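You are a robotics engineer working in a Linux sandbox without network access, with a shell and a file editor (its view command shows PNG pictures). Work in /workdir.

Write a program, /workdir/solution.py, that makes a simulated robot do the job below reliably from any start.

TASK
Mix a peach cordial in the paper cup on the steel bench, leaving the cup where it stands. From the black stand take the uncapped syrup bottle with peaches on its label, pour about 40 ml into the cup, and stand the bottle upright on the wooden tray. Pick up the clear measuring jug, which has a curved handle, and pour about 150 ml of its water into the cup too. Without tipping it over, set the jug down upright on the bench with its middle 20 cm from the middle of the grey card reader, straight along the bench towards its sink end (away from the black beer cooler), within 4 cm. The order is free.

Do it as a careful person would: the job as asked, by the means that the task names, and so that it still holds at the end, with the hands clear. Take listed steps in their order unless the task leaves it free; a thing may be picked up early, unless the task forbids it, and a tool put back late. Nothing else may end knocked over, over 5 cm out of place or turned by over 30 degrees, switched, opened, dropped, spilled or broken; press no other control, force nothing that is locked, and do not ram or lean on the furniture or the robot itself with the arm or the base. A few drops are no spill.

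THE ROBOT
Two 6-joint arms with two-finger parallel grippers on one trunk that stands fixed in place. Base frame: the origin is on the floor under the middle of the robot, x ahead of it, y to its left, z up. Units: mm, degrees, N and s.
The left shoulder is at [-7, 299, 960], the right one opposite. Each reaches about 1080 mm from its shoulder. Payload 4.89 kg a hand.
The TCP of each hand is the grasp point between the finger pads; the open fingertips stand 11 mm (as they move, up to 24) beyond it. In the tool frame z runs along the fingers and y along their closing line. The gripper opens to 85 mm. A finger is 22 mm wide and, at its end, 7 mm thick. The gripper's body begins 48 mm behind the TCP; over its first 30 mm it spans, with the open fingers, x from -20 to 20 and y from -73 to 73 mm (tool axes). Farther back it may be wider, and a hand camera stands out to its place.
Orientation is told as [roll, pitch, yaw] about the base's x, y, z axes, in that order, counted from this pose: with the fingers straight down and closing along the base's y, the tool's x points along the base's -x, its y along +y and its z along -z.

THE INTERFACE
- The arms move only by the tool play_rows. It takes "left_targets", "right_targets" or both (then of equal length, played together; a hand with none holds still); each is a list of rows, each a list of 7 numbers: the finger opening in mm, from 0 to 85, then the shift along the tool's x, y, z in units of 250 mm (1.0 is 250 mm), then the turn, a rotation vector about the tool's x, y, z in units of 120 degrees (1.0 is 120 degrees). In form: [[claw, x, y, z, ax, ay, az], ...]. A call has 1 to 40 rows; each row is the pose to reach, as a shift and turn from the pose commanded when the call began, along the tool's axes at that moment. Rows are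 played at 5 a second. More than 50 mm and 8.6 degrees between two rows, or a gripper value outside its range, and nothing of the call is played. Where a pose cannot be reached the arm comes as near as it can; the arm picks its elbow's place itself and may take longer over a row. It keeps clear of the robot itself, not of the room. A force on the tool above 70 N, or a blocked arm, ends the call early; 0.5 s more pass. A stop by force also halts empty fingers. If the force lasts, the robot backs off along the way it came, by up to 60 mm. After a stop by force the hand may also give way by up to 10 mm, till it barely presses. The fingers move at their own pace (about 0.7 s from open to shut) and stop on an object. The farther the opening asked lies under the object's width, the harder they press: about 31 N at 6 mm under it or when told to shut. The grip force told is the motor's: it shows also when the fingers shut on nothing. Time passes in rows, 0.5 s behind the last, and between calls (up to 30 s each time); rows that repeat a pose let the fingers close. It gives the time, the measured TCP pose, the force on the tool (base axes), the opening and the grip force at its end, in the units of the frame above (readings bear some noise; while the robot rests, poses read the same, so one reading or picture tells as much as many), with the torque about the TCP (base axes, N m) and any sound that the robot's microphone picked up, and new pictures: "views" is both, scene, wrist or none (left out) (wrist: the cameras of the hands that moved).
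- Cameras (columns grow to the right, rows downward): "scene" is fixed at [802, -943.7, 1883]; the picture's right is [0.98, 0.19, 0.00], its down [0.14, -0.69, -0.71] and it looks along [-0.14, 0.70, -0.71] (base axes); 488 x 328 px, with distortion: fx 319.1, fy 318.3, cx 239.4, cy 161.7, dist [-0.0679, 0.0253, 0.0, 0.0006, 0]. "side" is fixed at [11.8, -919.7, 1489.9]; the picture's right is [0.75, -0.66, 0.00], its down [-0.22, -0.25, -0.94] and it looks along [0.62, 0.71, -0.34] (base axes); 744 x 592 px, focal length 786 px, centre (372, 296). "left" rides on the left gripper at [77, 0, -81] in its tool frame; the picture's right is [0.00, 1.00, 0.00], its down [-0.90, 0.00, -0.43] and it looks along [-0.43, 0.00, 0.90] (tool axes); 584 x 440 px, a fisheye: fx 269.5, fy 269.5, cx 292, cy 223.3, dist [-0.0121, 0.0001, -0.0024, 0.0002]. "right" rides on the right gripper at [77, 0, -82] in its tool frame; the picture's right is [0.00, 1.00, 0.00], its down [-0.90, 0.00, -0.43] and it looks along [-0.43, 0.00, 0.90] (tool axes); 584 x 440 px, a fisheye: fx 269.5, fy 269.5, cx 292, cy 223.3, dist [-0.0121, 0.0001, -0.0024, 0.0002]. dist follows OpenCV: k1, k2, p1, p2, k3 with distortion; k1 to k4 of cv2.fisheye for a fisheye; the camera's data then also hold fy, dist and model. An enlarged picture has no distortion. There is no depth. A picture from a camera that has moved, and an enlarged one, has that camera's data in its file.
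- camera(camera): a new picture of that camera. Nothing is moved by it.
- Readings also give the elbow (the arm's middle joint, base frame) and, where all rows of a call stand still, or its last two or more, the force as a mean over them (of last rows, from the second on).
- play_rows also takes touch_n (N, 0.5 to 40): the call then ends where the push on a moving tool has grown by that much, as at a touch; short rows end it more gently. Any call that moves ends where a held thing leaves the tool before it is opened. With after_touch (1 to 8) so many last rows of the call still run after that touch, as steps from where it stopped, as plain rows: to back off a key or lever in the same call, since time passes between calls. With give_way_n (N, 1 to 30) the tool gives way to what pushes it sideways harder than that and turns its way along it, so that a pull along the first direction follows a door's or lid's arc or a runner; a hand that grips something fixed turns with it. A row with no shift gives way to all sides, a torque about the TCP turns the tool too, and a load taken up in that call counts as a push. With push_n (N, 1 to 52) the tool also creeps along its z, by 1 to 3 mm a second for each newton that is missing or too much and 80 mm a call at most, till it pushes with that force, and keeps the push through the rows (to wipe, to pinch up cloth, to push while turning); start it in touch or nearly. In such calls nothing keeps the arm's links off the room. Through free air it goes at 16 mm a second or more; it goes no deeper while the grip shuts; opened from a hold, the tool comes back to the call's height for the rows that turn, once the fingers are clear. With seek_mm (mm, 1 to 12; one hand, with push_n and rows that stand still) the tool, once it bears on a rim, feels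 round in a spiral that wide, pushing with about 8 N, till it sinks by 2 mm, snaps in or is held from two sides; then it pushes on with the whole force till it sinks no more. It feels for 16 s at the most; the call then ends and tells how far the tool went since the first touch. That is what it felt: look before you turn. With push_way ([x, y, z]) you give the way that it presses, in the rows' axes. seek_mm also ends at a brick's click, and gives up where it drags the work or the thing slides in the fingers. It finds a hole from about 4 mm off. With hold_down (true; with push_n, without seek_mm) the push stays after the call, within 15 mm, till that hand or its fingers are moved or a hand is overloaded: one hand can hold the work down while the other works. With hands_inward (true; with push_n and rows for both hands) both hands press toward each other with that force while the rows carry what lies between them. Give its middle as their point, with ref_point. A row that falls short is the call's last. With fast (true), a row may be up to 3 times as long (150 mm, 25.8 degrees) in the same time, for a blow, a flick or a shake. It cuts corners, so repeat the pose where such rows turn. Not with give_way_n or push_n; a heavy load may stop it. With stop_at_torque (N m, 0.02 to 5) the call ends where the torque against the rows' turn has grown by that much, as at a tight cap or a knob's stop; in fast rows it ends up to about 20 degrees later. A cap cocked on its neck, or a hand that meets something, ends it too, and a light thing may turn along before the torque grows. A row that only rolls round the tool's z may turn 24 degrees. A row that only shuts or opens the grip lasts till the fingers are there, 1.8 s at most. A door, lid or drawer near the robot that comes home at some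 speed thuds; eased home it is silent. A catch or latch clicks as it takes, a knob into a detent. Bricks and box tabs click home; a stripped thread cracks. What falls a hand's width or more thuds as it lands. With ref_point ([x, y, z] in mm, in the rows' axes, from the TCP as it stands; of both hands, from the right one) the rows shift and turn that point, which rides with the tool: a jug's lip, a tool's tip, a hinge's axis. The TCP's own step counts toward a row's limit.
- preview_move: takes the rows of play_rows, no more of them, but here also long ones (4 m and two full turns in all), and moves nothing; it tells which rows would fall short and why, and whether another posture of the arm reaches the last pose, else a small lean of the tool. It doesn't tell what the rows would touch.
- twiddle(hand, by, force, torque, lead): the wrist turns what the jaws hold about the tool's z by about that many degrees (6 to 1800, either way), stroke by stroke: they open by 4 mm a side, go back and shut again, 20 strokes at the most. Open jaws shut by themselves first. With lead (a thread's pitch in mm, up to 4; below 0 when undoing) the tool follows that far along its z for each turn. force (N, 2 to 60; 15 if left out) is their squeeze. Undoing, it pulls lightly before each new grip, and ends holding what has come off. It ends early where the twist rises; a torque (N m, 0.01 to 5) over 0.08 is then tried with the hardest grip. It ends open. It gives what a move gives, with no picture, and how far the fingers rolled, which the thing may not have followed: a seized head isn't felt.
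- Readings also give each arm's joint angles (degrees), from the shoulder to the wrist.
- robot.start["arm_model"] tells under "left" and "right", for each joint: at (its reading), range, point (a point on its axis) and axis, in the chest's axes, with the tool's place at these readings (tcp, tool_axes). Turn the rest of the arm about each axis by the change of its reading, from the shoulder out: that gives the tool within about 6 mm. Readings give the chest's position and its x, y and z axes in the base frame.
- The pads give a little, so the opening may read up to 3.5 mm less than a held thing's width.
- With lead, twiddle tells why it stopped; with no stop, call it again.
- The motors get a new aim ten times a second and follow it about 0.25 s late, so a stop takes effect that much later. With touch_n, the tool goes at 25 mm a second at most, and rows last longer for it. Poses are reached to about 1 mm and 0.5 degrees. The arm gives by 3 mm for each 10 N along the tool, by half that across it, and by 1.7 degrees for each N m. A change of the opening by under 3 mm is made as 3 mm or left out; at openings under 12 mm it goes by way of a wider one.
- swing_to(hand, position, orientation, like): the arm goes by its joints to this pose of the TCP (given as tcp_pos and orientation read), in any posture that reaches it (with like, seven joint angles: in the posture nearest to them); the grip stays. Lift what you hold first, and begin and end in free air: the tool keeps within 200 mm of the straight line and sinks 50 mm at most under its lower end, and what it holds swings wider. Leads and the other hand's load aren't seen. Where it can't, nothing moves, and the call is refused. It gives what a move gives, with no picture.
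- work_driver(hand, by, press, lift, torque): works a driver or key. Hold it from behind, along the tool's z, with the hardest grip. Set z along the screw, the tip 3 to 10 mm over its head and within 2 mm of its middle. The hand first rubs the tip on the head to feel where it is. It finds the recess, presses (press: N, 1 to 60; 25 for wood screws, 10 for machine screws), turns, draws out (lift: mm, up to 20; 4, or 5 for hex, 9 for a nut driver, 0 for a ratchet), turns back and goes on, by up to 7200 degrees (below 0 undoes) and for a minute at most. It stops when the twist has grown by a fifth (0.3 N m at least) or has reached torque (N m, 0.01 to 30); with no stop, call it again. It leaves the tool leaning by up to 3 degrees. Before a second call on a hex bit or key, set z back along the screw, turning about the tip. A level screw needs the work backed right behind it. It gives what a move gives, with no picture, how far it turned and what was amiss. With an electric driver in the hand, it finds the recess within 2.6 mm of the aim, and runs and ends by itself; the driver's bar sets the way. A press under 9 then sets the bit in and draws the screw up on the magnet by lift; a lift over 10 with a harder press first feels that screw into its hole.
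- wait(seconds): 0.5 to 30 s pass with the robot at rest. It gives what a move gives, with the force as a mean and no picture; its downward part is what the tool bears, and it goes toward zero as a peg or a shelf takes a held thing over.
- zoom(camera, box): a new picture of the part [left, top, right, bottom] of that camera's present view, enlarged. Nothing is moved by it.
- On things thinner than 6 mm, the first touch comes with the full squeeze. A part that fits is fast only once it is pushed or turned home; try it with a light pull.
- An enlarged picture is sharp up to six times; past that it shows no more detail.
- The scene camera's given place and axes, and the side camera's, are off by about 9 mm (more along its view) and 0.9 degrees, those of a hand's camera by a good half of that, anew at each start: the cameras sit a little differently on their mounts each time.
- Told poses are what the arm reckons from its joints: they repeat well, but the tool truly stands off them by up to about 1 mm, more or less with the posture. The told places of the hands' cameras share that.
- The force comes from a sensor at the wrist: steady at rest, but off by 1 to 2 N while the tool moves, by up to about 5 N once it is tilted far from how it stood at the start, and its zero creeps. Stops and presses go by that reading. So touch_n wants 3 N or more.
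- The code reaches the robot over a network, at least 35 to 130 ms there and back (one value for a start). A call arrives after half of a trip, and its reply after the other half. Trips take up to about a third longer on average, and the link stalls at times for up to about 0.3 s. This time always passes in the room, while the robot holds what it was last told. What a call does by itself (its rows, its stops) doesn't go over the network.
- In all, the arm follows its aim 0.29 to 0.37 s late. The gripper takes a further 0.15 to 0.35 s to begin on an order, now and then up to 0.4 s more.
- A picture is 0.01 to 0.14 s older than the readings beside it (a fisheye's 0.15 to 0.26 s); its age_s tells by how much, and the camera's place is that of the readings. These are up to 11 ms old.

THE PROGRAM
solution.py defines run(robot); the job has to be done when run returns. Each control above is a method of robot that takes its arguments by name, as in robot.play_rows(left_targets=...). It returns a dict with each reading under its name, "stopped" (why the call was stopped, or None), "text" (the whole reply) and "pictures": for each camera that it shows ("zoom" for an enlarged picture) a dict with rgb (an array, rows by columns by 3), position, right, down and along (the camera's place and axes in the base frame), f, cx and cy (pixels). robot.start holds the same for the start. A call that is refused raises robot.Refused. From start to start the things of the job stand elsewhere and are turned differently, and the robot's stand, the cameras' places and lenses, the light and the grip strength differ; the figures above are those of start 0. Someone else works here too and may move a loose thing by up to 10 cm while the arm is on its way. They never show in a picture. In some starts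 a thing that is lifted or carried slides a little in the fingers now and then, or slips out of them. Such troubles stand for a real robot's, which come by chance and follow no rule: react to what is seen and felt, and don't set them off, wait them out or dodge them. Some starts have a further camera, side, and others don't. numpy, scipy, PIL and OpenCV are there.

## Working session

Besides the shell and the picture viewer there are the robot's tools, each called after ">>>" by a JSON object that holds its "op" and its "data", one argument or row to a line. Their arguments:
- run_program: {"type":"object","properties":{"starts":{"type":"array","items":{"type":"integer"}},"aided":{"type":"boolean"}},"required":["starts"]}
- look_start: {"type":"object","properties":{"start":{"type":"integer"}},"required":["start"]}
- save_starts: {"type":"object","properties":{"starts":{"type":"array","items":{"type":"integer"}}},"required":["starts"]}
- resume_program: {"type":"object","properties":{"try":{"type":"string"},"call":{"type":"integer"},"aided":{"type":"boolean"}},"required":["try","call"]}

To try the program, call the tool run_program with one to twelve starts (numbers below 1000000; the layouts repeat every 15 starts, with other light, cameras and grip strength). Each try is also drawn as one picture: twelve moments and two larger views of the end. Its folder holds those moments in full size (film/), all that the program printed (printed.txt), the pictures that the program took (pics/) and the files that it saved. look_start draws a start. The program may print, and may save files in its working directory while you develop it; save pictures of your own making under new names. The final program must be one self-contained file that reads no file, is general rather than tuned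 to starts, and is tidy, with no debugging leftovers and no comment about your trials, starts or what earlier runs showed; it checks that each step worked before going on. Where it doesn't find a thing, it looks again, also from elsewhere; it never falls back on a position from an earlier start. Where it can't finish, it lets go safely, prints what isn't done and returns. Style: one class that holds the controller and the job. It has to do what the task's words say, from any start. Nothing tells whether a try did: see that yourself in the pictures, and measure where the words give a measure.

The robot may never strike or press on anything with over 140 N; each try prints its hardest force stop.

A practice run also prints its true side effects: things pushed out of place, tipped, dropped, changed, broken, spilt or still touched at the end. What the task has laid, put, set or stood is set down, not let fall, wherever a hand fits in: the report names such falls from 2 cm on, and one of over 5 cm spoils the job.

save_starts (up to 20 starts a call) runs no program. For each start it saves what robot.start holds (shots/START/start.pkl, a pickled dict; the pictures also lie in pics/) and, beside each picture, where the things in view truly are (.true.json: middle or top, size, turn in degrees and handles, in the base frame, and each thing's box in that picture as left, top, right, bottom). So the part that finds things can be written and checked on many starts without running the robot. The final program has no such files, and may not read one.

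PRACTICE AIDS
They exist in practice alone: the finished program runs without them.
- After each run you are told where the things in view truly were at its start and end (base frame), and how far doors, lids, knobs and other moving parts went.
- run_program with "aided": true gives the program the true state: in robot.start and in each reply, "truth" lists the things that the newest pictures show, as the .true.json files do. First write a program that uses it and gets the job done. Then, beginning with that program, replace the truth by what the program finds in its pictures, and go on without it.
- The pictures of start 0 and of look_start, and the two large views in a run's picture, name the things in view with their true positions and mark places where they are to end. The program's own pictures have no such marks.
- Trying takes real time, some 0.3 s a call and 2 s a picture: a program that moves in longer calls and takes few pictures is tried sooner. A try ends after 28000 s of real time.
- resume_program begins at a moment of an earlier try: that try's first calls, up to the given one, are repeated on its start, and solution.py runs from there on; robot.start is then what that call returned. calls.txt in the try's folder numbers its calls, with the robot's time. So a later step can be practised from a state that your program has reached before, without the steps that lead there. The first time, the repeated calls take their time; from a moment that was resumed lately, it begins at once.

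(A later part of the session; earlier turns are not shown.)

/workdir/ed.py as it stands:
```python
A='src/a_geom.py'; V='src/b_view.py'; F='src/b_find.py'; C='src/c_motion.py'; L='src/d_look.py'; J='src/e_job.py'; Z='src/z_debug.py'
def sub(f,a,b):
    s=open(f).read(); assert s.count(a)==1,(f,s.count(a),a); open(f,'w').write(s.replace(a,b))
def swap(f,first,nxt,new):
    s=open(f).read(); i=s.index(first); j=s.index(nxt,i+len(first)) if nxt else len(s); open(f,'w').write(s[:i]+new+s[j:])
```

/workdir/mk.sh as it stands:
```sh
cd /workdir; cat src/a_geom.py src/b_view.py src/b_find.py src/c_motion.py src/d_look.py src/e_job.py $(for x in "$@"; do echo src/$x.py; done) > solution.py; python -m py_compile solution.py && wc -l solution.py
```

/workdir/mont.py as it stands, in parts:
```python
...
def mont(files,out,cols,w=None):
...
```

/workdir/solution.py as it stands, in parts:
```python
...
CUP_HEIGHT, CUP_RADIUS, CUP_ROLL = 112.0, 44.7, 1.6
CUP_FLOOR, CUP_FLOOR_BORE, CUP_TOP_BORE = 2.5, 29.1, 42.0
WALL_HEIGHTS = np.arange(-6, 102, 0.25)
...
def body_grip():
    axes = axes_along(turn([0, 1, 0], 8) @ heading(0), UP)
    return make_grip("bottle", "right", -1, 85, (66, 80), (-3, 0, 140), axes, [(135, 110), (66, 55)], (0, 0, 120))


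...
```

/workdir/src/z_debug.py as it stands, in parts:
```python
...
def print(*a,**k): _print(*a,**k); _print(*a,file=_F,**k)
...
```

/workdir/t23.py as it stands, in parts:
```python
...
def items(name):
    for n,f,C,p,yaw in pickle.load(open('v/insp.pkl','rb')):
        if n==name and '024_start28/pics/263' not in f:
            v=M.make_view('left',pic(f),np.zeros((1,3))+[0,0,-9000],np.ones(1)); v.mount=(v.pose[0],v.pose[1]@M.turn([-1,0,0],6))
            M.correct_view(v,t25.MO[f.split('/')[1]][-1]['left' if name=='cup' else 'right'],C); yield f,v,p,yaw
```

```bash
cd /workdir && python - <<'E'
from ed import *
sub(A,"CUP_FLOOR, CUP_FLOOR_BORE, CUP_TOP_BORE = 2.5, 29.1, 42.0","CUP_FLOOR, CUP_FLOOR_BORE, CUP_TOP_BORE = 1.9, 29.05, 42.0")
sub(A,'85, (66, 80), (-3, 0, 140)','85, (55, 80), (-3, 0, 140)')
E
sh mk.sh; cat t4.py | head -40; awk 'length>120' solution.py | wc -l; python -m pyflakes solution.py 2>&1 | head; (time OMP_NUM_THREADS=1 python t4.py 0 0 1 2 3 4 5 6 7 > /tmp/a.txt 2>&1 & OMP_NUM_THREADS=1 python t4.py 0 8 9 10 11 12 13 14 > /tmp/b.txt 2>&1; wait); cat /tmp/a.txt /tmp/b.txt | cut -c1-200 | tail -50
```

```text
1851 solution.py
from dev import *
import time,sys
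from fake import *
PARTS=('a_geom.py','b_view.py','b_find.py','c_motion.py','d_look.py','e_job.py')
M=build(*PARTS)
class Dry(M.Cordial):
    def survey(s):
        T=truth(s.n); b=T['steel work bench']['top']; s.room=(np.array([b[0]-360,b[1]+750,0.]),np.eye(3))
        j=T['measuring jug']
        s.things=dict(cup=M.standing(T['paper cup']['centre']),bottle=M.standing(T['peach syrup bottle']['centre']),jug=M.standing(np.array(j['centre'])-14.7*M.heading(j['yaw']),j['yaw']),tray=M.standing(T['serving tray']['top'],T['serving tray']['yaw']),reader=M.standing(READER[s.n],45))
        first,last,*rest=s.furniture.pop('bottles'); s.furniture['farther bottles']=(403,680,102,185,900,1145); s.furniture['farther necks']=(422,660,121,166,900,1230)
        if s.jit:
            rng=np.random.default_rng(s.jit)
            for name in ('cup','jug'):
                for _ in range(200):
                    p=s.things[name][0]+M.heading(rng.uniform(0,360))*rng.uniform(40,100); P=(p,M.turn(M.UP,rng.uniform(0,360)))
                    r=s.in_room(p); sp=M.LOAD_SPHERES['jug'] if name=='jug' else np.array([[0,0,40,45.]])
                    if 70<r[0]<620 and r[1]<-60 and s.room_gaps(P[0]+sp[:,:3]@P[1].T,sp[:,3],touching=(name,)).min()>25 and np.linalg.norm(p-s.jug_goal())>(130 if name=='cup' else 0): s.things[name]=P; break
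    def look(s,*a): return None
    def find(s,*a): return True
    def confirm(s,*a): pass
    def check_load(s,h,l=0): return 5.0
    def track(s,h): return 0
    def slip_scores(s,h,c): return np.zeros(len(c))
    def set_fingers(s,h,o):
        if o==0: s.robot.grasp=np.mean(s.reaching[h].widths)
        super().set_fingers(h,o)
    def bearing_force(s,h): s.f=getattr(s,'f',0)+1; return [0,6,6,0][(s.f-1)%4]
    def read_cup(s):
        s.level+=3
        if s.held['right'].thing=='bottle': s.syrup=M.cup_volume(s.level)
        return M.cup_volume(s.level)
    def set_down(s,h):
        pose=s.load_pose(h); pose=(np.array([*pose[0][:2],s.floor(pose[0])]),pose[1])
        s.log.append(f"put {s.held[h].thing} {pose[0][:2].round()} {M.bearing(pose[1][:,0]):.0f} room {s.room_for(s.held[h],pose):.0f}")
        s.f+=2; s.follow(h,M.line(s.pose(h),M.tool_for(s.held[h],pose))); s.release(h)
    def carry(s,h,poses,*a,**k):
        if h in s.held and len(poses)>8 and not s.pouring:
            z=max(p[0][2] for p in poses)-900; s.log.append(f"carry{len(poses)}z{z:.0f}")
        super().carry(h,poses,*a,**k)
0
python3.13: No module named pyflakes
== 0
Done: 50 ml of syrup and 158 ml of water.
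    749 rows 17 s carry25z30 | put bottle [500. 160.] -0 room 71 | way 330,90 | carry67z90 | put bottle [ 960. -475.] 0 room 46 | carry46z30 | way 150,180 | carry33z60 | put jug [ 694. -283.] -50 room
== 1
Done: 50 ml of syrup and 158 ml of water.
    707 rows 16 s carry26z30 | put bottle [860.  25.] 0 room 120 | way 150,-90 | carry39z90 | put bottle [ 926. -500.] 20 room 46 | carry35z30 | way 120,180 | carry24z30 | put jug [ 577. -259.] -40 ro
== 2
Done: 50 ml of syrup and 158 ml of water.
    720 rows 19 s carry18z30 | put bottle [635. 260.] 20 room 76 | way 280,90 | carry60z90 | put bottle [ 998. -336.] -20 room 47 | carry35z30 | way 180,180 | carry30z30 | put jug [ 581. -267.] -20 ro
== 3
Done: 50 ml of syrup and 158 ml of water.
    724 rows 17 s carry16z30 | put bottle [725. 210.] 20 room 73 | way 150,-90 | carry61z90 | put bottle [ 987. -404.] 10 room 46 | carry44z30 | way 350,180 | carry44z30 | put jug [ 683. -255.] 140 ro
== 4
Done: 50 ml of syrup and 158 ml of water.
    863 rows 24 s carry25z30 | put bottle [500. 160.] -0 room 71 | way 350,90 | carry60z90 | put bottle [ 960. -475.] 20 room 47 | carry10z30 | put jug [ 680. -335.] 60 room 47 | carry44z30 | way 300,
== 5
Done: 50 ml of syrup and 158 ml of water.
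    700 rows 18 s carry15z30 | put bottle [770. 160.] 20 room 64 | way 170,-90 | carry49z90 | put bottle [ 966. -410.] 30 room 49 | carry39z30 | way 10,180 | carry38z30 | put jug [ 570. -237.] 170 roo
== 6
Done: 50 ml of syrup and 158 ml of water.
    713 rows 19 s carry18z30 | put bottle [860. 110.] 20 room 64 | carry33z60 | way 320,90 | carry71z90 | put bottle [ 917. -541.] -20 room 51 | carry21z30 | way 30,180 | carry30z30 | put jug [ 704. -
== 7
Done: 50 ml of syrup and 158 ml of water.
    708 rows 18 s carry16z30 | put bottle [725. 110.] 0 room 130 | carry17z30 | way 190,-90 | carry56z90 | put bottle [ 960. -525.] 20 room 47 | carry38z30 | way 30,180 | carry34z30 | put jug [ 833. -
== 8
Done: 50 ml of syrup and 158 ml of water.
    740 rows 22 s carry24z30 | put bottle [765.  70.] 0 room 132 | carry19z30 | way 160,-90 | carry39z90 | put bottle [ 925. -469.] 30 room 48 | carry44z30 | way 330,180 | carry58z30 | put jug [605. -
== 9
Done: 50 ml of syrup and 158 ml of water.
    763 rows 20 s carry47z30 | put bottle [500.  25.] -20 room 83 | carry12z30 | way 10,90 | carry62z90 | put bottle [ 934. -456.] 30 room 52 | carry59z60 | way 180,180 | carry30z90 | put jug [ 734. -
== 10
Done: 50 ml of syrup and 158 ml of water.
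    672 rows 22 s carry17z30 | put bottle [530. 210.] 0 room 65 | carry13z30 | way 160,-90 | carry39z90 | put bottle [ 838. -360.] 30 room 43 | carry39z30 | way 350,180 | carry38z30 | put jug [685. -5
== 11
Done: 50 ml of syrup and 158 ml of water.
    726 rows 18 s carry16z30 | put bottle [815. 160.] 20 room 72 | carry9z30 | way 180,-90 | carry48z90 | put bottle [ 960. -475.] 30 room 49 | carry51z30 | way 120,180 | carry49z30 | put jug [ 627. -
== 12
Done: 50 ml of syrup and 158 ml of water.
    696 rows 18 s carry27z30 | put bottle [860. -25.] 0 room 101 | way 140,-90 | carry43z120 | put bottle [ 884. -513.] 10 room 46 | carry33z30 | way 120,180 | carry22z30 | put jug [ 586. -254.] -40 r
== 13
Done: 50 ml of syrup and 158 ml of water.
    859 rows 23 s carry45z30 | put bottle [545.  75.] 0 room 76 | carry16z30 | way 350,90 | carry58z120 | put bottle [ 926. -366.] 20 room 46 | carry34z30 | put jug [ 635. -240.] 140 room 106 | carry3
== 14
Done: 50 ml of syrup and 158 ml of water.
    671 rows 22 s carry16z30 | put bottle [675. 210.] 20 room 62 | carry20z30 | way 290,90 | carry67z90 | put bottle [ 910. -425.] -20 room 47 | carry40z30 | way 50,180 | carry32z30 | put jug [ 492. -
real	2m29.672s
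user	2m25.191s
sys	0m3.568s
```

>>> {"op": "run_program", "data": {
  "starts": [128,129,130,131,132,133,134,135,136,137]
}}

```text
start 128: the program ran to its end; ended at 543 s after 319 calls; force stops 0; side effects: none; picture: runs/032_start128/film.png
truly, at the start (base frame, mm): peach syrup bottle middle [716.0, 381.0, 1058.0], turned -48.0 degrees; paper cup middle [433.0, -50.0, 956.0], turned -25.0 degrees; serving tray top [925.0, -469.0, 909.0], turned 87.0 degrees; measuring jug middle [603.0, -462.0, 972.0], turned 95.0 degrees; steel work bench top [720.0, -510.0, 900.0], turned -90.0 degrees; card reader enter key middle [531.0, 155.0, 925.0], slid to -0.0 (shut 0.0, open 2.0); card reader zero key middle [531.0, 171.0, 925.0], slid to -0.0 (shut 0.0, open 2.0); card reader nine key middle [548.0, 155.0, 928.0], slid to -0.0 (shut 0.0, open 2.0); card reader eight key middle [548.0, 171.0, 928.0], slid to -0.0 (shut 0.0, open 2.0); card reader cancel key middle [531.0, 188.0, 925.0], slid to -0.0 (shut 0.0, open 2.0); card reader six key middle [564.0, 155.0, 931.0], slid to -0.0 (shut 0.0, open 2.0); card reader seven key middle [548.0, 188.0, 928.0], slid to -0.0 (shut 0.0, open 2.0); card reader five key middle [564.0, 171.0, 931.0], slid to -0.0 (shut 0.0, open 2.0); card reader three key middle [580.0, 155.0, 934.0], slid to -0.0 (shut 0.0, open 2.0); card reader four key middle [564.0, 188.0, 931.0], slid to -0.0 (shut 0.0, open 2.0); card reader two key middle [580.0, 171.0, 934.0], slid to -0.0 (shut 0.0, open 2.0)
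truly, at the end (base frame, mm): peach syrup bottle middle [925.0, -473.0, 1067.0], turned -110.0 degrees; paper cup middle [433.0, -50.0, 956.0], turned -25.0 degrees; serving tray top [925.0, -469.0, 909.0], turned 87.0 degrees; measuring jug middle [608.0, -22.0, 972.0], turned 80.0 degrees; steel work bench top [720.0, -510.0, 900.0], turned -90.0 degrees; water flow lever middle [535.0, 513.0, 1274.0], turned to 80.0 degrees (shut 0.0, open 90.0); chilled water tap handle middle [503.0, 548.0, 1339.0], turned to 0.0 degrees (shut 0.0, open 48.0); beer tap handle middle [503.0, 633.0, 1345.0], turned to 0.0 degrees (shut 0.0, open 48.0)
truly, parts that move: card reader enter key slides from 0 (shut) to 2 (open) mm: -0 at the start, -0 to -0 on the way, -0 at the end; card reader zero key slides from 0 (shut) to 2 (open) mm: -0 at the start, -0 to -0 on the way, -0 at the end; card reader nine key slides from 0 (shut) to 2 (open) mm: -0 at the start, -0 to -0 on the way, -0 at the end; card reader eight key slides from 0 (shut) to 2 (open) mm: -0 at the start, -0 to -0 on the way, -0 at the end; card reader cancel key slides from 0 (shut) to 2 (open) mm: -0 at the start, -0 to -0 on the way, -0 at the end; card reader six key slides from 0 (shut) to 2 (open) mm: -0 at the start, -0 to -0 on the way, -0 at the end; card reader seven key slides from 0 (shut) to 2 (open) mm: -0 at the start, -0 to -0 on the way, -0 at the end; card reader five key slides from 0 (shut) to 2 (open) mm: -0 at the start, -0 to -0 on the way, -0 at the end
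Done: 38 ml of syrup and 145 ml of water.

start 129: the program ran to its end; ended at 550 s after 318 calls; force stops 0; side effects: none; picture: runs/032_start129/film.png
truly, at the start (base frame, mm): peach syrup bottle middle [766.0, 381.0, 1058.0], turned -48.0 degrees; paper cup middle [568.0, 183.0, 956.0], turned 113.0 degrees; serving tray top [934.0, -456.0, 909.0], turned -11.0 degrees; measuring jug middle [624.0, -334.0, 972.0], turned -83.0 degrees; steel work bench top [770.0, -510.0, 900.0], turned -90.0 degrees
truly, at the end (base frame, mm): peach syrup bottle middle [936.0, -463.0, 1067.0], turned -140.0 degrees; paper cup middle [568.0, 183.0, 956.0], turned 113.0 degrees; serving tray top [934.0, -456.0, 909.0], turned -11.0 degrees; measuring jug middle [742.0, -159.0, 972.0], turned -61.0 degrees; steel work bench top [770.0, -510.0, 900.0], turned -90.0 degrees; chilled water tap handle middle [553.0, 548.0, 1339.0], turned to 0.0 degrees (shut 0.0, open 48.0); water flow lever middle [585.0, 513.0, 1274.0], turned to 80.0 degrees (shut 0.0, open 90.0)
truly, parts that move: chilled water tap handle turns from 0 (shut) to 48 (open) degrees: 0 at the start, 0 to 0 on the way, 0 at the end; water flow lever turns from 0 (shut) to 90 (open) degrees: 80 at the start, 80 to 80 on the way, 80 at the end; card reader cancel key slides from 0 (shut) to 2 (open) mm: -0 at the start, -0 to -0 on the way, -0 at the end; card reader zero key slides from 0 (shut) to 2 (open) mm: -0 at the start, -0 to -0 on the way, -0 at the end; card reader enter key slides from 0 (shut) to 2 (open) mm: -0 at the start, -0 to -0 on the way, -0 at the end; card reader seven key slides from 0 (shut) to 2 (open) mm: -0 at the start, -0 to -0 on the way,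 -0 at the end; card reader eight key slides from 0 (shut) to 2 (open) mm: -0 at the start, -0 to -0 on the way, -0 at the end; card reader four key slides from 0 (shut) to 2 (open) mm: -0 at the start, -0 to -0 on the way, -0 at the end
Done: 41 ml of syrup and 152 ml of water.

start 130: the program ran to its end; ended at 483 s after 286 calls; force stops 0; side effects: none; picture: runs/032_start130/film.png
truly, at the start (base frame, mm): peach syrup bottle middle [616.0, 431.0, 1058.0], turned -48.0 degrees; paper cup middle [373.0, 69.0, 956.0], turned -82.0 degrees; serving tray top [813.0, -360.0, 909.0], turned -91.0 degrees; measuring jug middle [539.0, -344.0, 972.0], turned 98.0 degrees; steel work bench top [620.0, -460.0, 900.0], turned -90.0 degrees; card reader cancel key middle [606.0, 161.0, 925.0], slid to -0.0 (shut 0.0, open 2.0); card reader zero key middle [606.0, 145.0, 925.0], slid to -0.0 (shut 0.0, open 2.0); card reader enter key middle [606.0, 128.0, 925.0], slid to -0.0 (shut 0.0, open 2.0); card reader seven key middle [623.0, 161.0, 928.0], slid to -0.0 (shut 0.0, open 2.0); card reader eight key middle [623.0, 145.0, 928.0], slid to -0.0 (shut 0.0, open 2.0); card reader nine key middle [623.0, 128.0, 928.0], slid to -0.0 (shut 0.0, open 2.0); card reader four key middle [639.0, 161.0, 931.0], slid to -0.0 (shut 0.0, open 2.0); card reader five key middle [639.0, 145.0, 931.0], slid to -0.0 (shut 0.0, open 2.0); card reader six key middle [639.0, 128.0, 931.0], slid to -0.0 (shut 0.0, open 2.0); card reader one key middle [655.0, 161.0, 934.0], slid to -0.0 (shut 0.0, open 2.0); card reader two key middle [655.0, 145.0, 934.0], slid to -0.0 (shut 0.0, open 2.0)
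truly, at the end (base frame, mm): peach syrup bottle middle [835.0, -365.0, 1067.0], turned -129.0 degrees; paper cup middle [373.0, 69.0, 956.0], turned -82.0 degrees; serving tray top [813.0, -360.0, 909.0], turned -91.0 degrees; measuring jug middle [674.0, -49.0, 972.0], turned 129.0 degrees; steel work bench top [620.0, -460.0, 900.0], turned -90.0 degrees; water flow lever middle [436.0, 563.0, 1274.0], turned to 80.0 degrees (shut 0.0, open 90.0); chilled water tap handle middle [403.0, 598.0, 1339.0], turned to 0.0 degrees (shut 0.0, open 48.0)
truly, parts that move: card reader cancel key slides from 0 (shut) to 2 (open) mm: -0 at the start, -0 to -0 on the way, -0 at the end; card reader zero key slides from 0 (shut) to 2 (open) mm: -0 at the start, -0 to -0 on the way, -0 at the end; card reader enter key slides from 0 (shut) to 2 (open) mm: -0 at the start, -0 to -0 on the way, -0 at the end; card reader seven key slides from 0 (shut) to 2 (open) mm: -0 at the start, -0 to -0 on the way, -0 at the end; card reader eight key slides from 0 (shut) to 2 (open) mm: -0 at the start, -0 to -0 on the way, -0 at the end; card reader nine key slides from 0 (shut) to 2 (open) mm: -0 at the start, -0 to -0 on the way, -0 at the end; card reader four key slides from 0 (shut) to 2 (open) mm: -0 at the start, -0 to -0 on the way, -0 at the end; card reader five key slides from 0 (shut) to 2 (open) mm: -0 at the start, -0 to -0 on the way, -0 at the end
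Done: 39 ml of syrup and 143 ml of water.

start 131: the program ran to its end; ended at 519 s after 328 calls; force stops 0; side effects: none; picture: runs/032_start131/film.png
truly, at the start (base frame, mm): peach syrup bottle middle [766.0, 381.0, 1058.0], turned -48.0 degrees; paper cup middle [616.0, 80.0, 956.0], turned 104.0 degrees; serving tray top [960.0, -475.0, 909.0], turned -90.0 degrees; measuring jug middle [565.0, -470.0, 972.0], turned 5.0 degrees; steel work bench top [770.0, -510.0, 900.0], turned -90.0 degrees; card reader enter key middle [555.0, -245.0, 925.0], slid to -0.0 (shut 0.0, open 2.0); card reader zero key middle [555.0, -229.0, 925.0], slid to -0.0 (shut 0.0, open 2.0); card reader nine key middle [572.0, -245.0, 928.0], slid to -0.0 (shut 0.0, open 2.0); card reader cancel key middle [555.0, -212.0, 925.0], slid to -0.0 (shut 0.0, open 2.0); card reader eight key middle [572.0, -229.0, 928.0], slid to -0.0 (shut 0.0, open 2.0)
truly, at the end (base frame, mm): peach syrup bottle middle [963.0, -479.0, 1067.0], turned -98.0 degrees; paper cup middle [616.0, 80.0, 956.0], turned 104.0 degrees; serving tray top [960.0, -475.0, 909.0], turned -90.0 degrees; measuring jug middle [632.0, -434.0, 972.0], turned -62.0 degrees; steel work bench top [770.0, -510.0, 900.0], turned -90.0 degrees; chilled water tap handle middle [553.0, 548.0, 1339.0], turned to 0.0 degrees (shut 0.0, open 48.0); water flow lever middle [585.0, 513.0, 1274.0], turned to 80.0 degrees (shut 0.0, open 90.0)
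truly, parts that move: card reader enter key slides from 0 (shut) to 2 (open) mm: -0 at the start, -0 to -0 on the way, -0 at the end; card reader zero key slides from 0 (shut) to 2 (open) mm: -0 at the start, -0 to -0 on the way, -0 at the end; card reader nine key slides from 0 (shut) to 2 (open) mm: -0 at the start, -0 to -0 on the way, -0 at the end; card reader cancel key slides from 0 (shut) to 2 (open) mm: -0 at the start, -0 to -0 on the way, -0 at the end; card reader eight key slides from 0 (shut) to 2 (open) mm: -0 at the start, -0 to -0 on the way, -0 at the end; chilled water tap handle turns from 0 (shut) to 48 (open) degrees: 0 at the start, 0 to 0 on the way, 0 at the end; water flow lever turns from 0 (shut) to 90 (open) degrees: 80 at the start, 80 to 80 on the way, 80 at the end; card reader seven key slides from 0 (shut) to 2 (open) mm: -0 at the start, -0 to -0 on the way, -0 at the end
Done: 40 ml of syrup and 146 ml of water.

start 132: the program ran to its end; ended at 603 s after 353 calls; force stops 0; side effects: none; picture: runs/032_start132/film.png
truly, at the start (base frame, mm): peach syrup bottle middle [766.0, 331.0, 1058.0], turned -48.0 degrees; paper cup middle [724.0, 96.0, 956.0], turned -51.0 degrees; serving tray top [884.0, -513.0, 909.0], turned 90.0 degrees; measuring jug middle [516.0, -382.0, 972.0], turned 7.0 degrees; steel work bench top [770.0, -560.0, 900.0], turned -90.0 degrees; card reader cancel key middle [517.0, -41.0, 925.0], slid to -0.0 (shut 0.0, open 2.0); card reader seven key middle [534.0, -41.0, 928.0], slid to -0.0 (shut 0.0, open 2.0); card reader four key middle [550.0, -41.0, 931.0], slid to -0.0 (shut 0.0, open 2.0); card reader one key middle [566.0, -41.0, 934.0], slid to -0.0 (shut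 0.0, open 2.0); card reader zero key middle [517.0, -58.0, 925.0], slid to -0.0 (shut 0.0, open 2.0); card reader eight key middle [534.0, -58.0, 928.0], slid to -0.0 (shut 0.0, open 2.0); card reader five key middle [550.0, -58.0, 931.0], slid to -0.0 (shut 0.0, open 2.0); card reader two key middle [566.0, -58.0, 934.0], slid to -0.0 (shut 0.0, open 2.0); card reader enter key middle [517.0, -74.0, 925.0], slid to -0.0 (shut 0.0, open 2.0); card reader nine key middle [534.0, -74.0, 928.0], slid to -0.0 (shut 0.0, open 2.0); card reader six key middle [550.0, -74.0, 931.0], slid to -0.0 (shut 0.0, open 2.0)
truly, at the end (base frame, mm): peach syrup bottle middle [879.0, -512.0, 1067.0], turned -146.0 degrees; paper cup middle [724.0, 96.0, 956.0], turned -51.0 degrees; serving tray top [884.0, -513.0, 909.0], turned 90.0 degrees; measuring jug middle [597.0, -264.0, 972.0], turned -43.0 degrees; steel work bench top [770.0, -560.0, 900.0], turned -90.0 degrees; chilled water tap handle middle [553.0, 498.0, 1339.0], turned to 0.0 degrees (shut 0.0, open 48.0); water flow lever middle [585.0, 463.0, 1274.0], turned to 80.0 degrees (shut 0.0, open 90.0); beer tap handle middle [553.0, 583.0, 1345.0], turned to 0.0 degrees (shut 0.0, open 48.0)
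truly, parts that move: card reader cancel key slides from 0 (shut) to 2 (open) mm: -0 at the start, -0 to -0 on the way, -0 at the end; card reader seven key slides from 0 (shut) to 2 (open) mm: -0 at the start, -0 to -0 on the way, -0 at the end; card reader four key slides from 0 (shut) to 2 (open) mm: -0 at the start, -0 to -0 on the way, -0 at the end; card reader one key slides from 0 (shut) to 2 (open) mm: -0 at the start, -0 to -0 on the way, -0 at the end; card reader zero key slides from 0 (shut) to 2 (open) mm: -0 at the start, -0 to -0 on the way, -0 at the end; card reader eight key slides from 0 (shut) to 2 (open) mm: -0 at the start, -0 to -0 on the way, -0 at the end; card reader five key slides from 0 (shut) to 2 (open) mm: -0 at the start, -0 to -0 on the way, -0 at the end; card reader two key slides from 0 (shut) to 2 (open) mm: -0 at the start, -0 to -0 on the way, -0 at the end
survey: not found: bottle
survey: not found: bottle
Done: 40 ml of syrup and 149 ml of water.

start 133: the program ran to its end; ended at 643 s after 382 calls; force stops 0; side effects: none; picture: runs/032_start133/film.png
truly, at the start (base frame, mm): peach syrup bottle middle [766.0, 431.0, 1058.0], turned -48.0 degrees; paper cup middle [595.0, 246.0, 956.0], turned 157.0 degrees; serving tray top [926.0, -366.0, 909.0], turned 96.0 degrees; measuring jug middle [642.0, -260.0, 972.0], turned -89.0 degrees; steel work bench top [770.0, -460.0, 900.0], turned -90.0 degrees; chilled water tap handle middle [553.0, 598.0, 1339.0], turned to 0.0 degrees (shut 0.0, open 48.0); beer tap handle middle [553.0, 683.0, 1345.0], turned to 0.0 degrees (shut 0.0, open 48.0); beer flow lever middle [585.0, 648.0, 1274.0], turned to 80.0 degrees (shut 0.0, open 90.0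); water flow lever middle [585.0, 563.0, 1274.0], turned to 80.0 degrees (shut 0.0, open 90.0); ham sandwich sign middle [306.0, 938.0, 1289.0], turned -30.0 degrees; wooden sign holder middle [304.0, 932.0, 1228.0], turned -30.0 degrees; faceted tumbler middle [546.0, 601.0, 1021.0], turned -80.0 degrees; pan bagna sign middle [159.0, 947.0, 1271.0], turned -20.0 degrees; wooden sign holder middle [157.0, 943.0, 1228.0], turned -20.0 degrees; paper towel middle [569.0, 638.0, 971.0], its own corners [[496.0, 775.0, 973.0], [496.0, 519.0, 947.0], [642.0, 512.0, 950.0], [642.0, 775.0, 974.0]], 96% lying open; glass vase middle [725.0, 577.0, 1559.0], turned -90.0 degrees
truly, at the end (base frame, mm): peach syrup bottle middle [929.0, -369.0, 1067.0], turned -79.0 degrees; paper cup middle [595.0, 246.0, 956.0], turned 157.0 degrees; serving tray top [926.0, -366.0, 909.0], turned 96.0 degrees; measuring jug middle [761.0, -29.0, 972.0], turned 129.0 degrees; steel work bench top [770.0, -460.0, 900.0], turned -90.0 degrees; water flow lever middle [585.0, 563.0, 1274.0], turned to 80.0 degrees (shut 0.0, open 90.0); chilled water tap handle middle [553.0, 598.0, 1339.0], turned to 0.0 degrees (shut 0.0, open 48.0)
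truly, parts that move: chilled water tap handle turns from 0 (shut) to 48 (open) degrees: 0 at the start, 0 to 0 on the way, 0 at the end; beer tap handle turns from 0 (shut) to 48 (open) degrees: 0 at the start, 0 to 0 on the way, 0 at the end; beer flow lever turns from 0 (shut) to 90 (open) degrees: 80 at the start, 80 to 80 on the way, 80 at the end; water flow lever turns from 0 (shut) to 90 (open) degrees: 80 at the start, 80 to 80 on the way, 80 at the end; card reader cancel key slides from 0 (shut) to 2 (open) mm: -0 at the start, -0 to -0 on the way, -0 at the end; card reader seven key slides from 0 (shut) to 2 (open) mm: -0 at the start, -0 to -0 on the way, -0 at the end; card reader zero key slides from 0 (shut) to 2 (open) mm: -0 at the start, -0 to -0 on the way, -0 at the end; card reader four key slides from 0 (shut) to 2 (open) mm: -0 at the start, -0 to -0 on the way, -0 at the end
Done: 41 ml of syrup and 147 ml of water.

start 134: the program ran to its end; ended at 531 s after 325 calls; force stops 0; side effects: none; picture: runs/032_start134/film.png
truly, at the start (base frame, mm): peach syrup bottle middle [716.0, 431.0, 1058.0], turned -48.0 degrees; paper cup middle [461.0, 98.0, 956.0], turned 91.0 degrees; serving tray top [910.0, -425.0, 909.0], turned -90.0 degrees; measuring jug middle [549.0, -214.0, 972.0], turned 172.0 degrees; steel work bench top [720.0, -460.0, 900.0], turned -90.0 degrees; card reader enter key middle [412.0, -99.0, 925.0], slid to -0.0 (shut 0.0, open 2.0); card reader nine key middle [429.0, -99.0, 928.0], slid to -0.0 (shut 0.0, open 2.0); card reader six key middle [445.0, -99.0, 931.0], slid to -0.0 (shut 0.0, open 2.0); card reader three key middle [461.0, -99.0, 934.0], slid to -0.0 (shut 0.0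, open 2.0); card reader zero key middle [412.0, -82.0, 925.0], slid to -0.0 (shut 0.0, open 2.0); card reader eight key middle [429.0, -82.0, 928.0], slid to -0.0 (shut 0.0, open 2.0); card reader five key middle [445.0, -82.0, 931.0], slid to -0.0 (shut 0.0, open 2.0); card reader two key middle [461.0, -82.0, 934.0], slid to -0.0 (shut 0.0, open 2.0); card reader cancel key middle [412.0, -66.0, 925.0], slid to -0.0 (shut 0.0, open 2.0); card reader seven key middle [429.0, -66.0, 928.0], slid to -0.0 (shut 0.0, open 2.0); card reader four key middle [445.0, -66.0, 931.0], slid to -0.0 (shut 0.0, open 2.0)
truly, at the end (base frame, mm): peach syrup bottle middle [911.0, -428.0, 1067.0], turned -153.0 degrees; paper cup middle [461.0, 98.0, 956.0], turned 91.0 degrees; serving tray top [910.0, -425.0, 909.0], turned -90.0 degrees; measuring jug middle [480.0, -279.0, 972.0], turned -180.0 degrees; steel work bench top [720.0, -460.0, 900.0], turned -90.0 degrees; water flow lever middle [536.0, 563.0, 1274.0], turned to 80.0 degrees (shut 0.0, open 90.0); chilled water tap handle middle [503.0, 598.0, 1339.0], turned to 0.0 degrees (shut 0.0, open 48.0); card reader enter key middle [412.0, -99.0, 925.0], slid to -0.0 (shut 0.0, open 2.0); card reader nine key middle [429.0, -99.0, 928.0], slid to -0.0 (shut 0.0, open 2.0)
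truly, parts that move: card reader enter key slides from 0 (shut) to 2 (open) mm: -0 at the start, -0 to -0 on the way, -0 at the end; card reader nine key slides from 0 (shut) to 2 (open) mm: -0 at the start, -0 to -0 on the way, -0 at the end; card reader six key slides from 0 (shut) to 2 (open) mm: -0 at the start, -0 to -0 on the way, -0 at the end; card reader three key slides from 0 (shut) to 2 (open) mm: -0 at the start, -0 to -0 on the way, -0 at the end; card reader zero key slides from 0 (shut) to 2 (open) mm: -0 at the start, -0 to -0 on the way, -0 at the end; card reader eight key slides from 0 (shut) to 2 (open) mm: -0 at the start, -0 to -0 on the way, -0 at the end; card reader five key slides from 0 (shut) to 2 (open) mm: -0 at the start, -0 to -0 on the way, -0 at the end; card reader two key slides from 0 (shut) to 2 (open) mm: -0 at the start, -0 to -0 on the way, -0 at the end
Done: 44 ml of syrup and 149 ml of water.

start 135: the program ran to its end; ended at 548 s after 320 calls; force stops 0; side effects: none; picture: runs/032_start135/film.png
truly, at the start (base frame, mm): peach syrup bottle middle [766.0, 381.0, 1058.0], turned -48.0 degrees; paper cup middle [699.0, 121.0, 956.0], turned 103.0 degrees; serving tray top [960.0, -475.0, 909.0], turned -90.0 degrees; measuring jug middle [590.0, -212.0, 972.0], turned 4.0 degrees; steel work bench top [770.0, -510.0, 900.0], turned -90.0 degrees; card reader nine key middle [641.0, -105.0, 928.0], slid to -0.0 (shut 0.0, open 2.0); card reader zero key middle [624.0, -88.0, 925.0], slid to -0.0 (shut 0.0, open 2.0); card reader six key middle [657.0, -105.0, 931.0], slid to -0.0 (shut 0.0, open 2.0); card reader eight key middle [641.0, -88.0, 928.0], slid to -0.0 (shut 0.0, open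 2.0); card reader three key middle [673.0, -105.0, 934.0], slid to -0.0 (shut 0.0, open 2.0); card reader five key middle [657.0, -88.0, 931.0], slid to -0.0 (shut 0.0, open 2.0); card reader cancel key middle [624.0, -72.0, 925.0], slid to -0.0 (shut 0.0, open 2.0); card reader seven key middle [641.0, -72.0, 928.0], slid to -0.0 (shut 0.0, open 2.0); card reader two key middle [673.0, -88.0, 934.0], slid to -0.0 (shut 0.0, open 2.0); card reader four key middle [657.0, -72.0, 931.0], slid to -0.0 (shut 0.0, open 2.0); card reader one key middle [673.0, -72.0, 934.0], slid to -0.0 (shut 0.0, open 2.0)
truly, at the end (base frame, mm): peach syrup bottle middle [956.0, -476.0, 1067.0], turned -145.0 degrees; paper cup middle [699.0, 121.0, 956.0], turned 103.0 degrees; serving tray top [960.0, -475.0, 909.0], turned -90.0 degrees; measuring jug middle [699.0, -292.0, 972.0], turned -50.0 degrees; steel work bench top [770.0, -510.0, 900.0], turned -90.0 degrees; chilled water tap handle middle [553.0, 548.0, 1339.0], turned to 0.0 degrees (shut 0.0, open 48.0); water flow lever middle [586.0, 513.0, 1274.0], turned to 80.0 degrees (shut 0.0, open 90.0)
truly, parts that move: card reader nine key slides from 0 (shut) to 2 (open) mm: -0 at the start, -0 to -0 on the way, -0 at the end; card reader zero key slides from 0 (shut) to 2 (open) mm: -0 at the start, -0 to -0 on the way, -0 at the end; card reader six key slides from 0 (shut) to 2 (open) mm: -0 at the start, -0 to -0 on the way, -0 at the end; card reader eight key slides from 0 (shut) to 2 (open) mm: -0 at the start, -0 to -0 on the way, -0 at the end; card reader three key slides from 0 (shut) to 2 (open) mm: -0 at the start, -0 to -0 on the way, -0 at the end; card reader five key slides from 0 (shut) to 2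 (open) mm: -0 at the start, -0 to -0 on the way, -0 at the end; card reader cancel key slides from 0 (shut) to 2 (open) mm: -0 at the start, -0 to -0 on the way, -0 at the end; card reader seven key slides from 0 (shut) to 2 (open) mm: -0 at the start, -0 to -0 on the way, -0 at the end
Done: 40 ml of syrup and 147 ml of water.

start 136: the program ran to its end; ended at 479 s after 301 calls; force stops 0; side effects: none; picture: runs/032_start136/film.png
truly, at the start (base frame, mm): peach syrup bottle middle [766.0, 381.0, 1058.0], turned -48.0 degrees; paper cup middle [690.0, 108.0, 956.0], turned 79.0 degrees; serving tray top [926.0, -500.0, 909.0], turned 0.0 degrees; measuring jug middle [516.0, -424.0, 972.0], turned 18.0 degrees; steel work bench top [770.0, -510.0, 900.0], turned -90.0 degrees; card reader cancel key middle [508.0, -47.0, 925.0], slid to -0.0 (shut 0.0, open 2.0); card reader seven key middle [525.0, -47.0, 928.0], slid to -0.0 (shut 0.0, open 2.0); card reader zero key middle [508.0, -63.0, 925.0], slid to -0.0 (shut 0.0, open 2.0); card reader four key middle [541.0, -47.0, 931.0], slid to -0.0 (shut 0.0, open 2.0); card reader eight key middle [525.0, -63.0, 928.0], slid to -0.0 (shut 0.0, open 2.0); card reader enter key middle [508.0, -80.0, 925.0], slid to -0.0 (shut 0.0, open 2.0); card reader one key middle [557.0, -47.0, 934.0], slid to -0.0 (shut 0.0, open 2.0); card reader five key middle [541.0, -63.0, 931.0], slid to -0.0 (shut 0.0, open 2.0); card reader nine key middle [525.0, -80.0, 928.0], slid to -0.0 (shut 0.0, open 2.0); card reader two key middle [557.0, -63.0, 934.0], slid to -0.0 (shut 0.0, open 2.0); card reader six key middle [541.0, -80.0, 931.0], slid to -0.0 (shut 0.0, open 2.0)
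truly, at the end (base frame, mm): peach syrup bottle middle [932.0, -502.0, 1067.0], turned -124.0 degrees; paper cup middle [690.0, 108.0, 956.0], turned 79.0 degrees; serving tray top [926.0, -500.0, 909.0], turned 0.0 degrees; measuring jug middle [582.0, -270.0, 972.0], turned -45.0 degrees; steel work bench top [770.0, -510.0, 900.0], turned -90.0 degrees; chilled water tap handle middle [553.0, 548.0, 1339.0], turned to 0.0 degrees (shut 0.0, open 48.0); water flow lever middle [586.0, 513.0, 1274.0], turned to 80.0 degrees (shut 0.0, open 90.0)
truly, parts that move: card reader cancel key slides from 0 (shut) to 2 (open) mm: -0 at the start, -0 to -0 on the way, -0 at the end; card reader seven key slides from 0 (shut) to 2 (open) mm: -0 at the start, -0 to -0 on the way, -0 at the end; card reader zero key slides from 0 (shut) to 2 (open) mm: -0 at the start, -0 to -0 on the way, -0 at the end; card reader four key slides from 0 (shut) to 2 (open) mm: -0 at the start, -0 to -0 on the way, -0 at the end; card reader eight key slides from 0 (shut) to 2 (open) mm: -0 at the start, -0 to -0 on the way, -0 at the end; card reader enter key slides from 0 (shut) to 2 (open) mm: -0 at the start, -0 to -0 on the way, -0 at the end; card reader one key slides from 0 (shut) to 2 (open) mm: -0 at the start, -0 to -0 on the way, -0 at the end; card reader five key slides from 0 (shut) to 2 (open) mm: -0 at the start, -0 to -0 on the way, -0 at the end
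Done: 38 ml of syrup and 150 ml of water.

start 137: the program ran to its end; ended at 527 s after 307 calls; force stops 0; side effects: none; picture: runs/032_start137/film.png
truly, at the start (base frame, mm): peach syrup bottle middle [766.0, 481.0, 1058.0], turned -48.0 degrees; paper cup middle [573.0, 78.0, 956.0], turned 1.0 degrees; serving tray top [998.0, -336.0, 909.0], turned 91.0 degrees; measuring jug middle [578.0, -349.0, 972.0], turned 5.0 degrees; steel work bench top [770.0, -410.0, 900.0], turned -90.0 degrees; card reader enter key middle [514.0, -86.0, 925.0], slid to -0.0 (shut 0.0, open 2.0); card reader nine key middle [531.0, -86.0, 928.0], slid to -0.0 (shut 0.0, open 2.0); card reader six key middle [547.0, -86.0, 931.0], slid to -0.0 (shut 0.0, open 2.0); card reader zero key middle [514.0, -69.0, 925.0], slid to -0.0 (shut 0.0, open 2.0); card reader three key middle [563.0, -86.0, 934.0], slid to -0.0 (shut 0.0, open 2.0); card reader eight key middle [531.0, -69.0, 928.0], slid to -0.0 (shut 0.0, open 2.0); card reader five key middle [547.0, -69.0, 931.0], slid to -0.0 (shut 0.0, open 2.0); card reader cancel key middle [514.0, -53.0, 925.0], slid to -0.0 (shut 0.0, open 2.0); card reader two key middle [563.0, -69.0, 934.0], slid to -0.0 (shut 0.0, open 2.0); card reader seven key middle [531.0, -53.0, 928.0], slid to -0.0 (shut 0.0, open 2.0); card reader four key middle [547.0, -53.0, 931.0], slid to -0.0 (shut 0.0, open 2.0)
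truly, at the end (base frame, mm): peach syrup bottle middle [1014.0, -341.0, 1067.0], turned -117.0 degrees; paper cup middle [573.0, 78.0, 956.0], turned 1.0 degrees; serving tray top [998.0, -336.0, 909.0], turned 91.0 degrees; measuring jug middle [594.0, -271.0, 972.0], turned -32.0 degrees; steel work bench top [770.0, -410.0, 900.0], turned -90.0 degrees
truly, parts that move: card reader enter key slides from 0 (shut) to 2 (open) mm: -0 at the start, -0 to -0 on the way, -0 at the end; card reader nine key slides from 0 (shut) to 2 (open) mm: -0 at the start, -0 to -0 on the way, -0 at the end; card reader six key slides from 0 (shut) to 2 (open) mm: -0 at the start, -0 to -0 on the way, -0 at the end; card reader zero key slides from 0 (shut) to 2 (open) mm: -0 at the start, -0 to -0 on the way, -0 at the end; card reader three key slides from 0 (shut) to 2 (open) mm: -0 at the start, -0 to -0 on the way, -0 at the end; card reader eight key slides from 0 (shut) to 2 (open) mm: -0 at the start, -0 to -0 on the way, -0 at the end; card reader five key slides from 0 (shut) to 2 (open) mm: -0 at the start, -0 to -0 on the way, -0 at the end; card reader cancel key slides from 0 (shut) to 2 (open) mm: -0 at the start, -0 to -0 on the way, -0 at the end
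Done: 39 ml of syrup and 149 ml of water.
```

```bash
cd /workdir && python - <<'E'
import math
R={0:(698,-88),1:(582,-63),2:(588,-69),3:(678,-51),4:(949,29),5:(563,-36),6:(697,-11),7:(826,9),8:(605,171),9:(738,49),10:(680,145),11:(629,-229),12:(591,-58),13:(765,160),14:(486,-82)}
J={128:(608,-22),129:(742,-159),130:(674,-49),131:(632,-434),132:(597,-264),133:(761,-29),134:(480,-279),135:(699,-292),136:(582,-270),137:(594,-271)}
for s,j in J.items():
    r=R[s%15]; print(s, round(math.hypot(j[0]-r[0], j[1]-r[1]+200)))
E
ls runs/032_start132 runs/032_start132/pics | head -60; cat pics.py mont.py | head -60
```

```text
128 8
129 9
130 8
131 6
132 8
133 12
134 7
135 4
136 7
137 6
runs/032_start132:
calls.txt
film
film.png
pics
printed.txt
solution.py

runs/032_start132/pics:
000_left.json
000_left.png
000_right.json
000_right.png
000_scene.json
000_scene.png
000_side.json
000_side.png
006_left.json
006_left.png
010_left.json
010_left.png
014_left.json
014_left.png
018_left.json
018_left.png
023_right.json
023_right.png
026_right.json
026_right.png
030_right.json
030_right.png
033_right.json
033_right.png
039_left.json
039_left.png
043_left.json
043_left.png
046_left.json
046_left.png
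050_left.json
050_left.png
055_right.json
055_right.png
058_right.json
058_right.png
062_right.json
062_right.png
066_right.json
066_right.png
071_left.json
071_left.png
074_left.json
074_left.png
079_left.json
079_left.png
082_left.json
082_left.png
087_right.json
087_right.png
091_right.json
import sys,glob,cv2
from mont import mont
def show(run,pat='*',flip=False,cols=4,w=None,sel=None,out='v/a.png'):
    f=sorted(glob.glob(f'runs/{run}*/pics/{pat}.png'))
    if sel is not None: f=f[sel] if isinstance(sel,slice) else [f[i] for i in sel]
    ims=[]
    for x in f:
        im=cv2.imread(x)
        if flip: im=im[::-1,::-1].copy()
        cv2.putText(im,x.split('/')[-1][:-4],(5,20),0,0.6,(0,255,0),2); ims.append(im)
    mont(ims,out,cols,w)
import cv2,numpy as np,sys
def mont(files,out,cols,w=None):
    ims=[cv2.imread(f) if isinstance(f,str) else f for f in files]
    ims=[i for i in ims if i is not None]
    if w: ims=[cv2.resize(i,(w,int(i.shape[0]*w/i.shape[1])),interpolation=cv2.INTER_AREA if w<i.shape[1] else cv2.INTER_CUBIC) for i in ims]
    H=max(i.shape[0] for i in ims);W=max(i.shape[1] for i in ims)
    rows=(len(ims)+cols-1)//cols
    o=np.zeros((H*rows,W*cols,3),np.uint8)
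    for k,i in enumerate(ims):
        o[(k//cols)*H:(k//cols)*H+i.shape[0],(k%cols)*W:(k%cols)*W+i.shape[1]]=i
    cv2.imwrite(out,o)
if __name__=='__main__':
    mont(sys.argv[4:],sys.argv[1],int(sys.argv[2]),int(sys.argv[3]))
```

View /workdir/runs/032_start132/film.png

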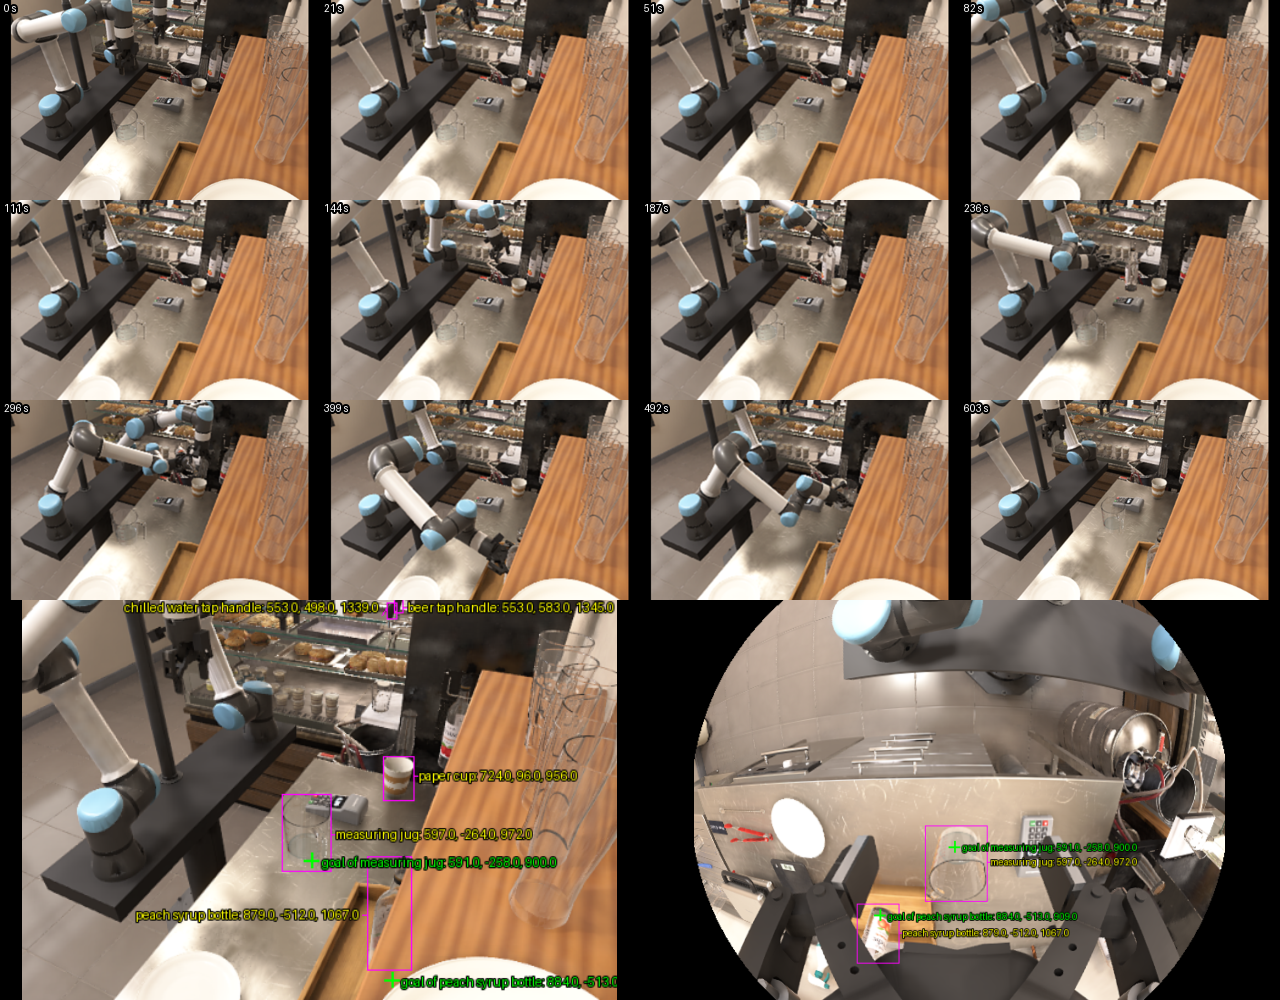

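```bash
cd /workdir && python - <<'E'
import cv2,glob
from mont import mont
d='runs/032_start132/pics/'
mont([d+f'{n:03d}_left.png' for n in (6,10,14,18,39,43,46,50,71,74,79,82)],'v/a.png',4,None)
E
cat dev.py; grep -l find_peaches t*.py
```

```text
import glob,json,cv2,numpy as np,importlib,subprocess,sys,pickle,os
np.set_printoptions(precision=1,suppress=True,linewidth=200)
def build(*parts):
    src=''.join(open('src/'+p).read() for p in parts)
    open('_dev.py','w').write(src); import _dev; return _dev
def pic(f):
    c=json.load(open(f[:-4]+'.json')); c['rgb']=cv2.imread(f)[:,:,::-1].copy(); return c
def view(M,f,hand=None,opening=85,mount=None):
    p=pic(f); L=M.make_lens(p); mount=mount or L.pose; tool=M.compose(mount,M.invert((M.CAMERA_PLACE,M.CAMERA_AXES)))
    own=np.vstack([M.finger_spheres(opening),[(12,s*(opening/4+14),-50,21) for s in(-1,1)],M.HAND_SPHERES[:1]])
    v=M.make_view(hand or ('left' if 'left' in f else 'right'),p,tool[0]+own[:,:3]@tool[1].T,own[:,3]+1); v.mount=mount; return v
def views(M,run,pat='*_[lr]*',hand=None,opening=85):
    return [view(M,f,hand,opening) for f in sorted(glob.glob(f'runs/{run}/pics/{pat}.png'))]
def grid(x0,x1,y0,y1,z,st):
    X,Y=np.meshgrid(np.arange(x0,x1,st),np.arange(y0,y1,st),indexing='ij'); return np.stack([X,Y,np.full_like(X,z)],-1).astype(float)
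def save(f,im): cv2.imwrite(f,np.clip(im,0,255).astype(np.uint8)[...,::-1] if im.ndim==3 else np.clip(im,0,255).astype(np.uint8))
S8=[3,4,6,7,8,9,10,13]
def calibrated(M,s):
    V=views(M,f'011_start{s}'); f=f'v/cal{s}.pkl'
    if not os.path.exists(f): pickle.dump(M.mount_errors(V),open(f,'wb'))
    E=pickle.load(open(f,'rb'))
    C={h:np.median(np.vstack([v.tint[v.clear>0] for v in V if v.hand==h]),0) for h in E}
    for v in V: M.correct_view(v,E[v.hand],C[v.hand])
    return V
t2.py
t3.py
```

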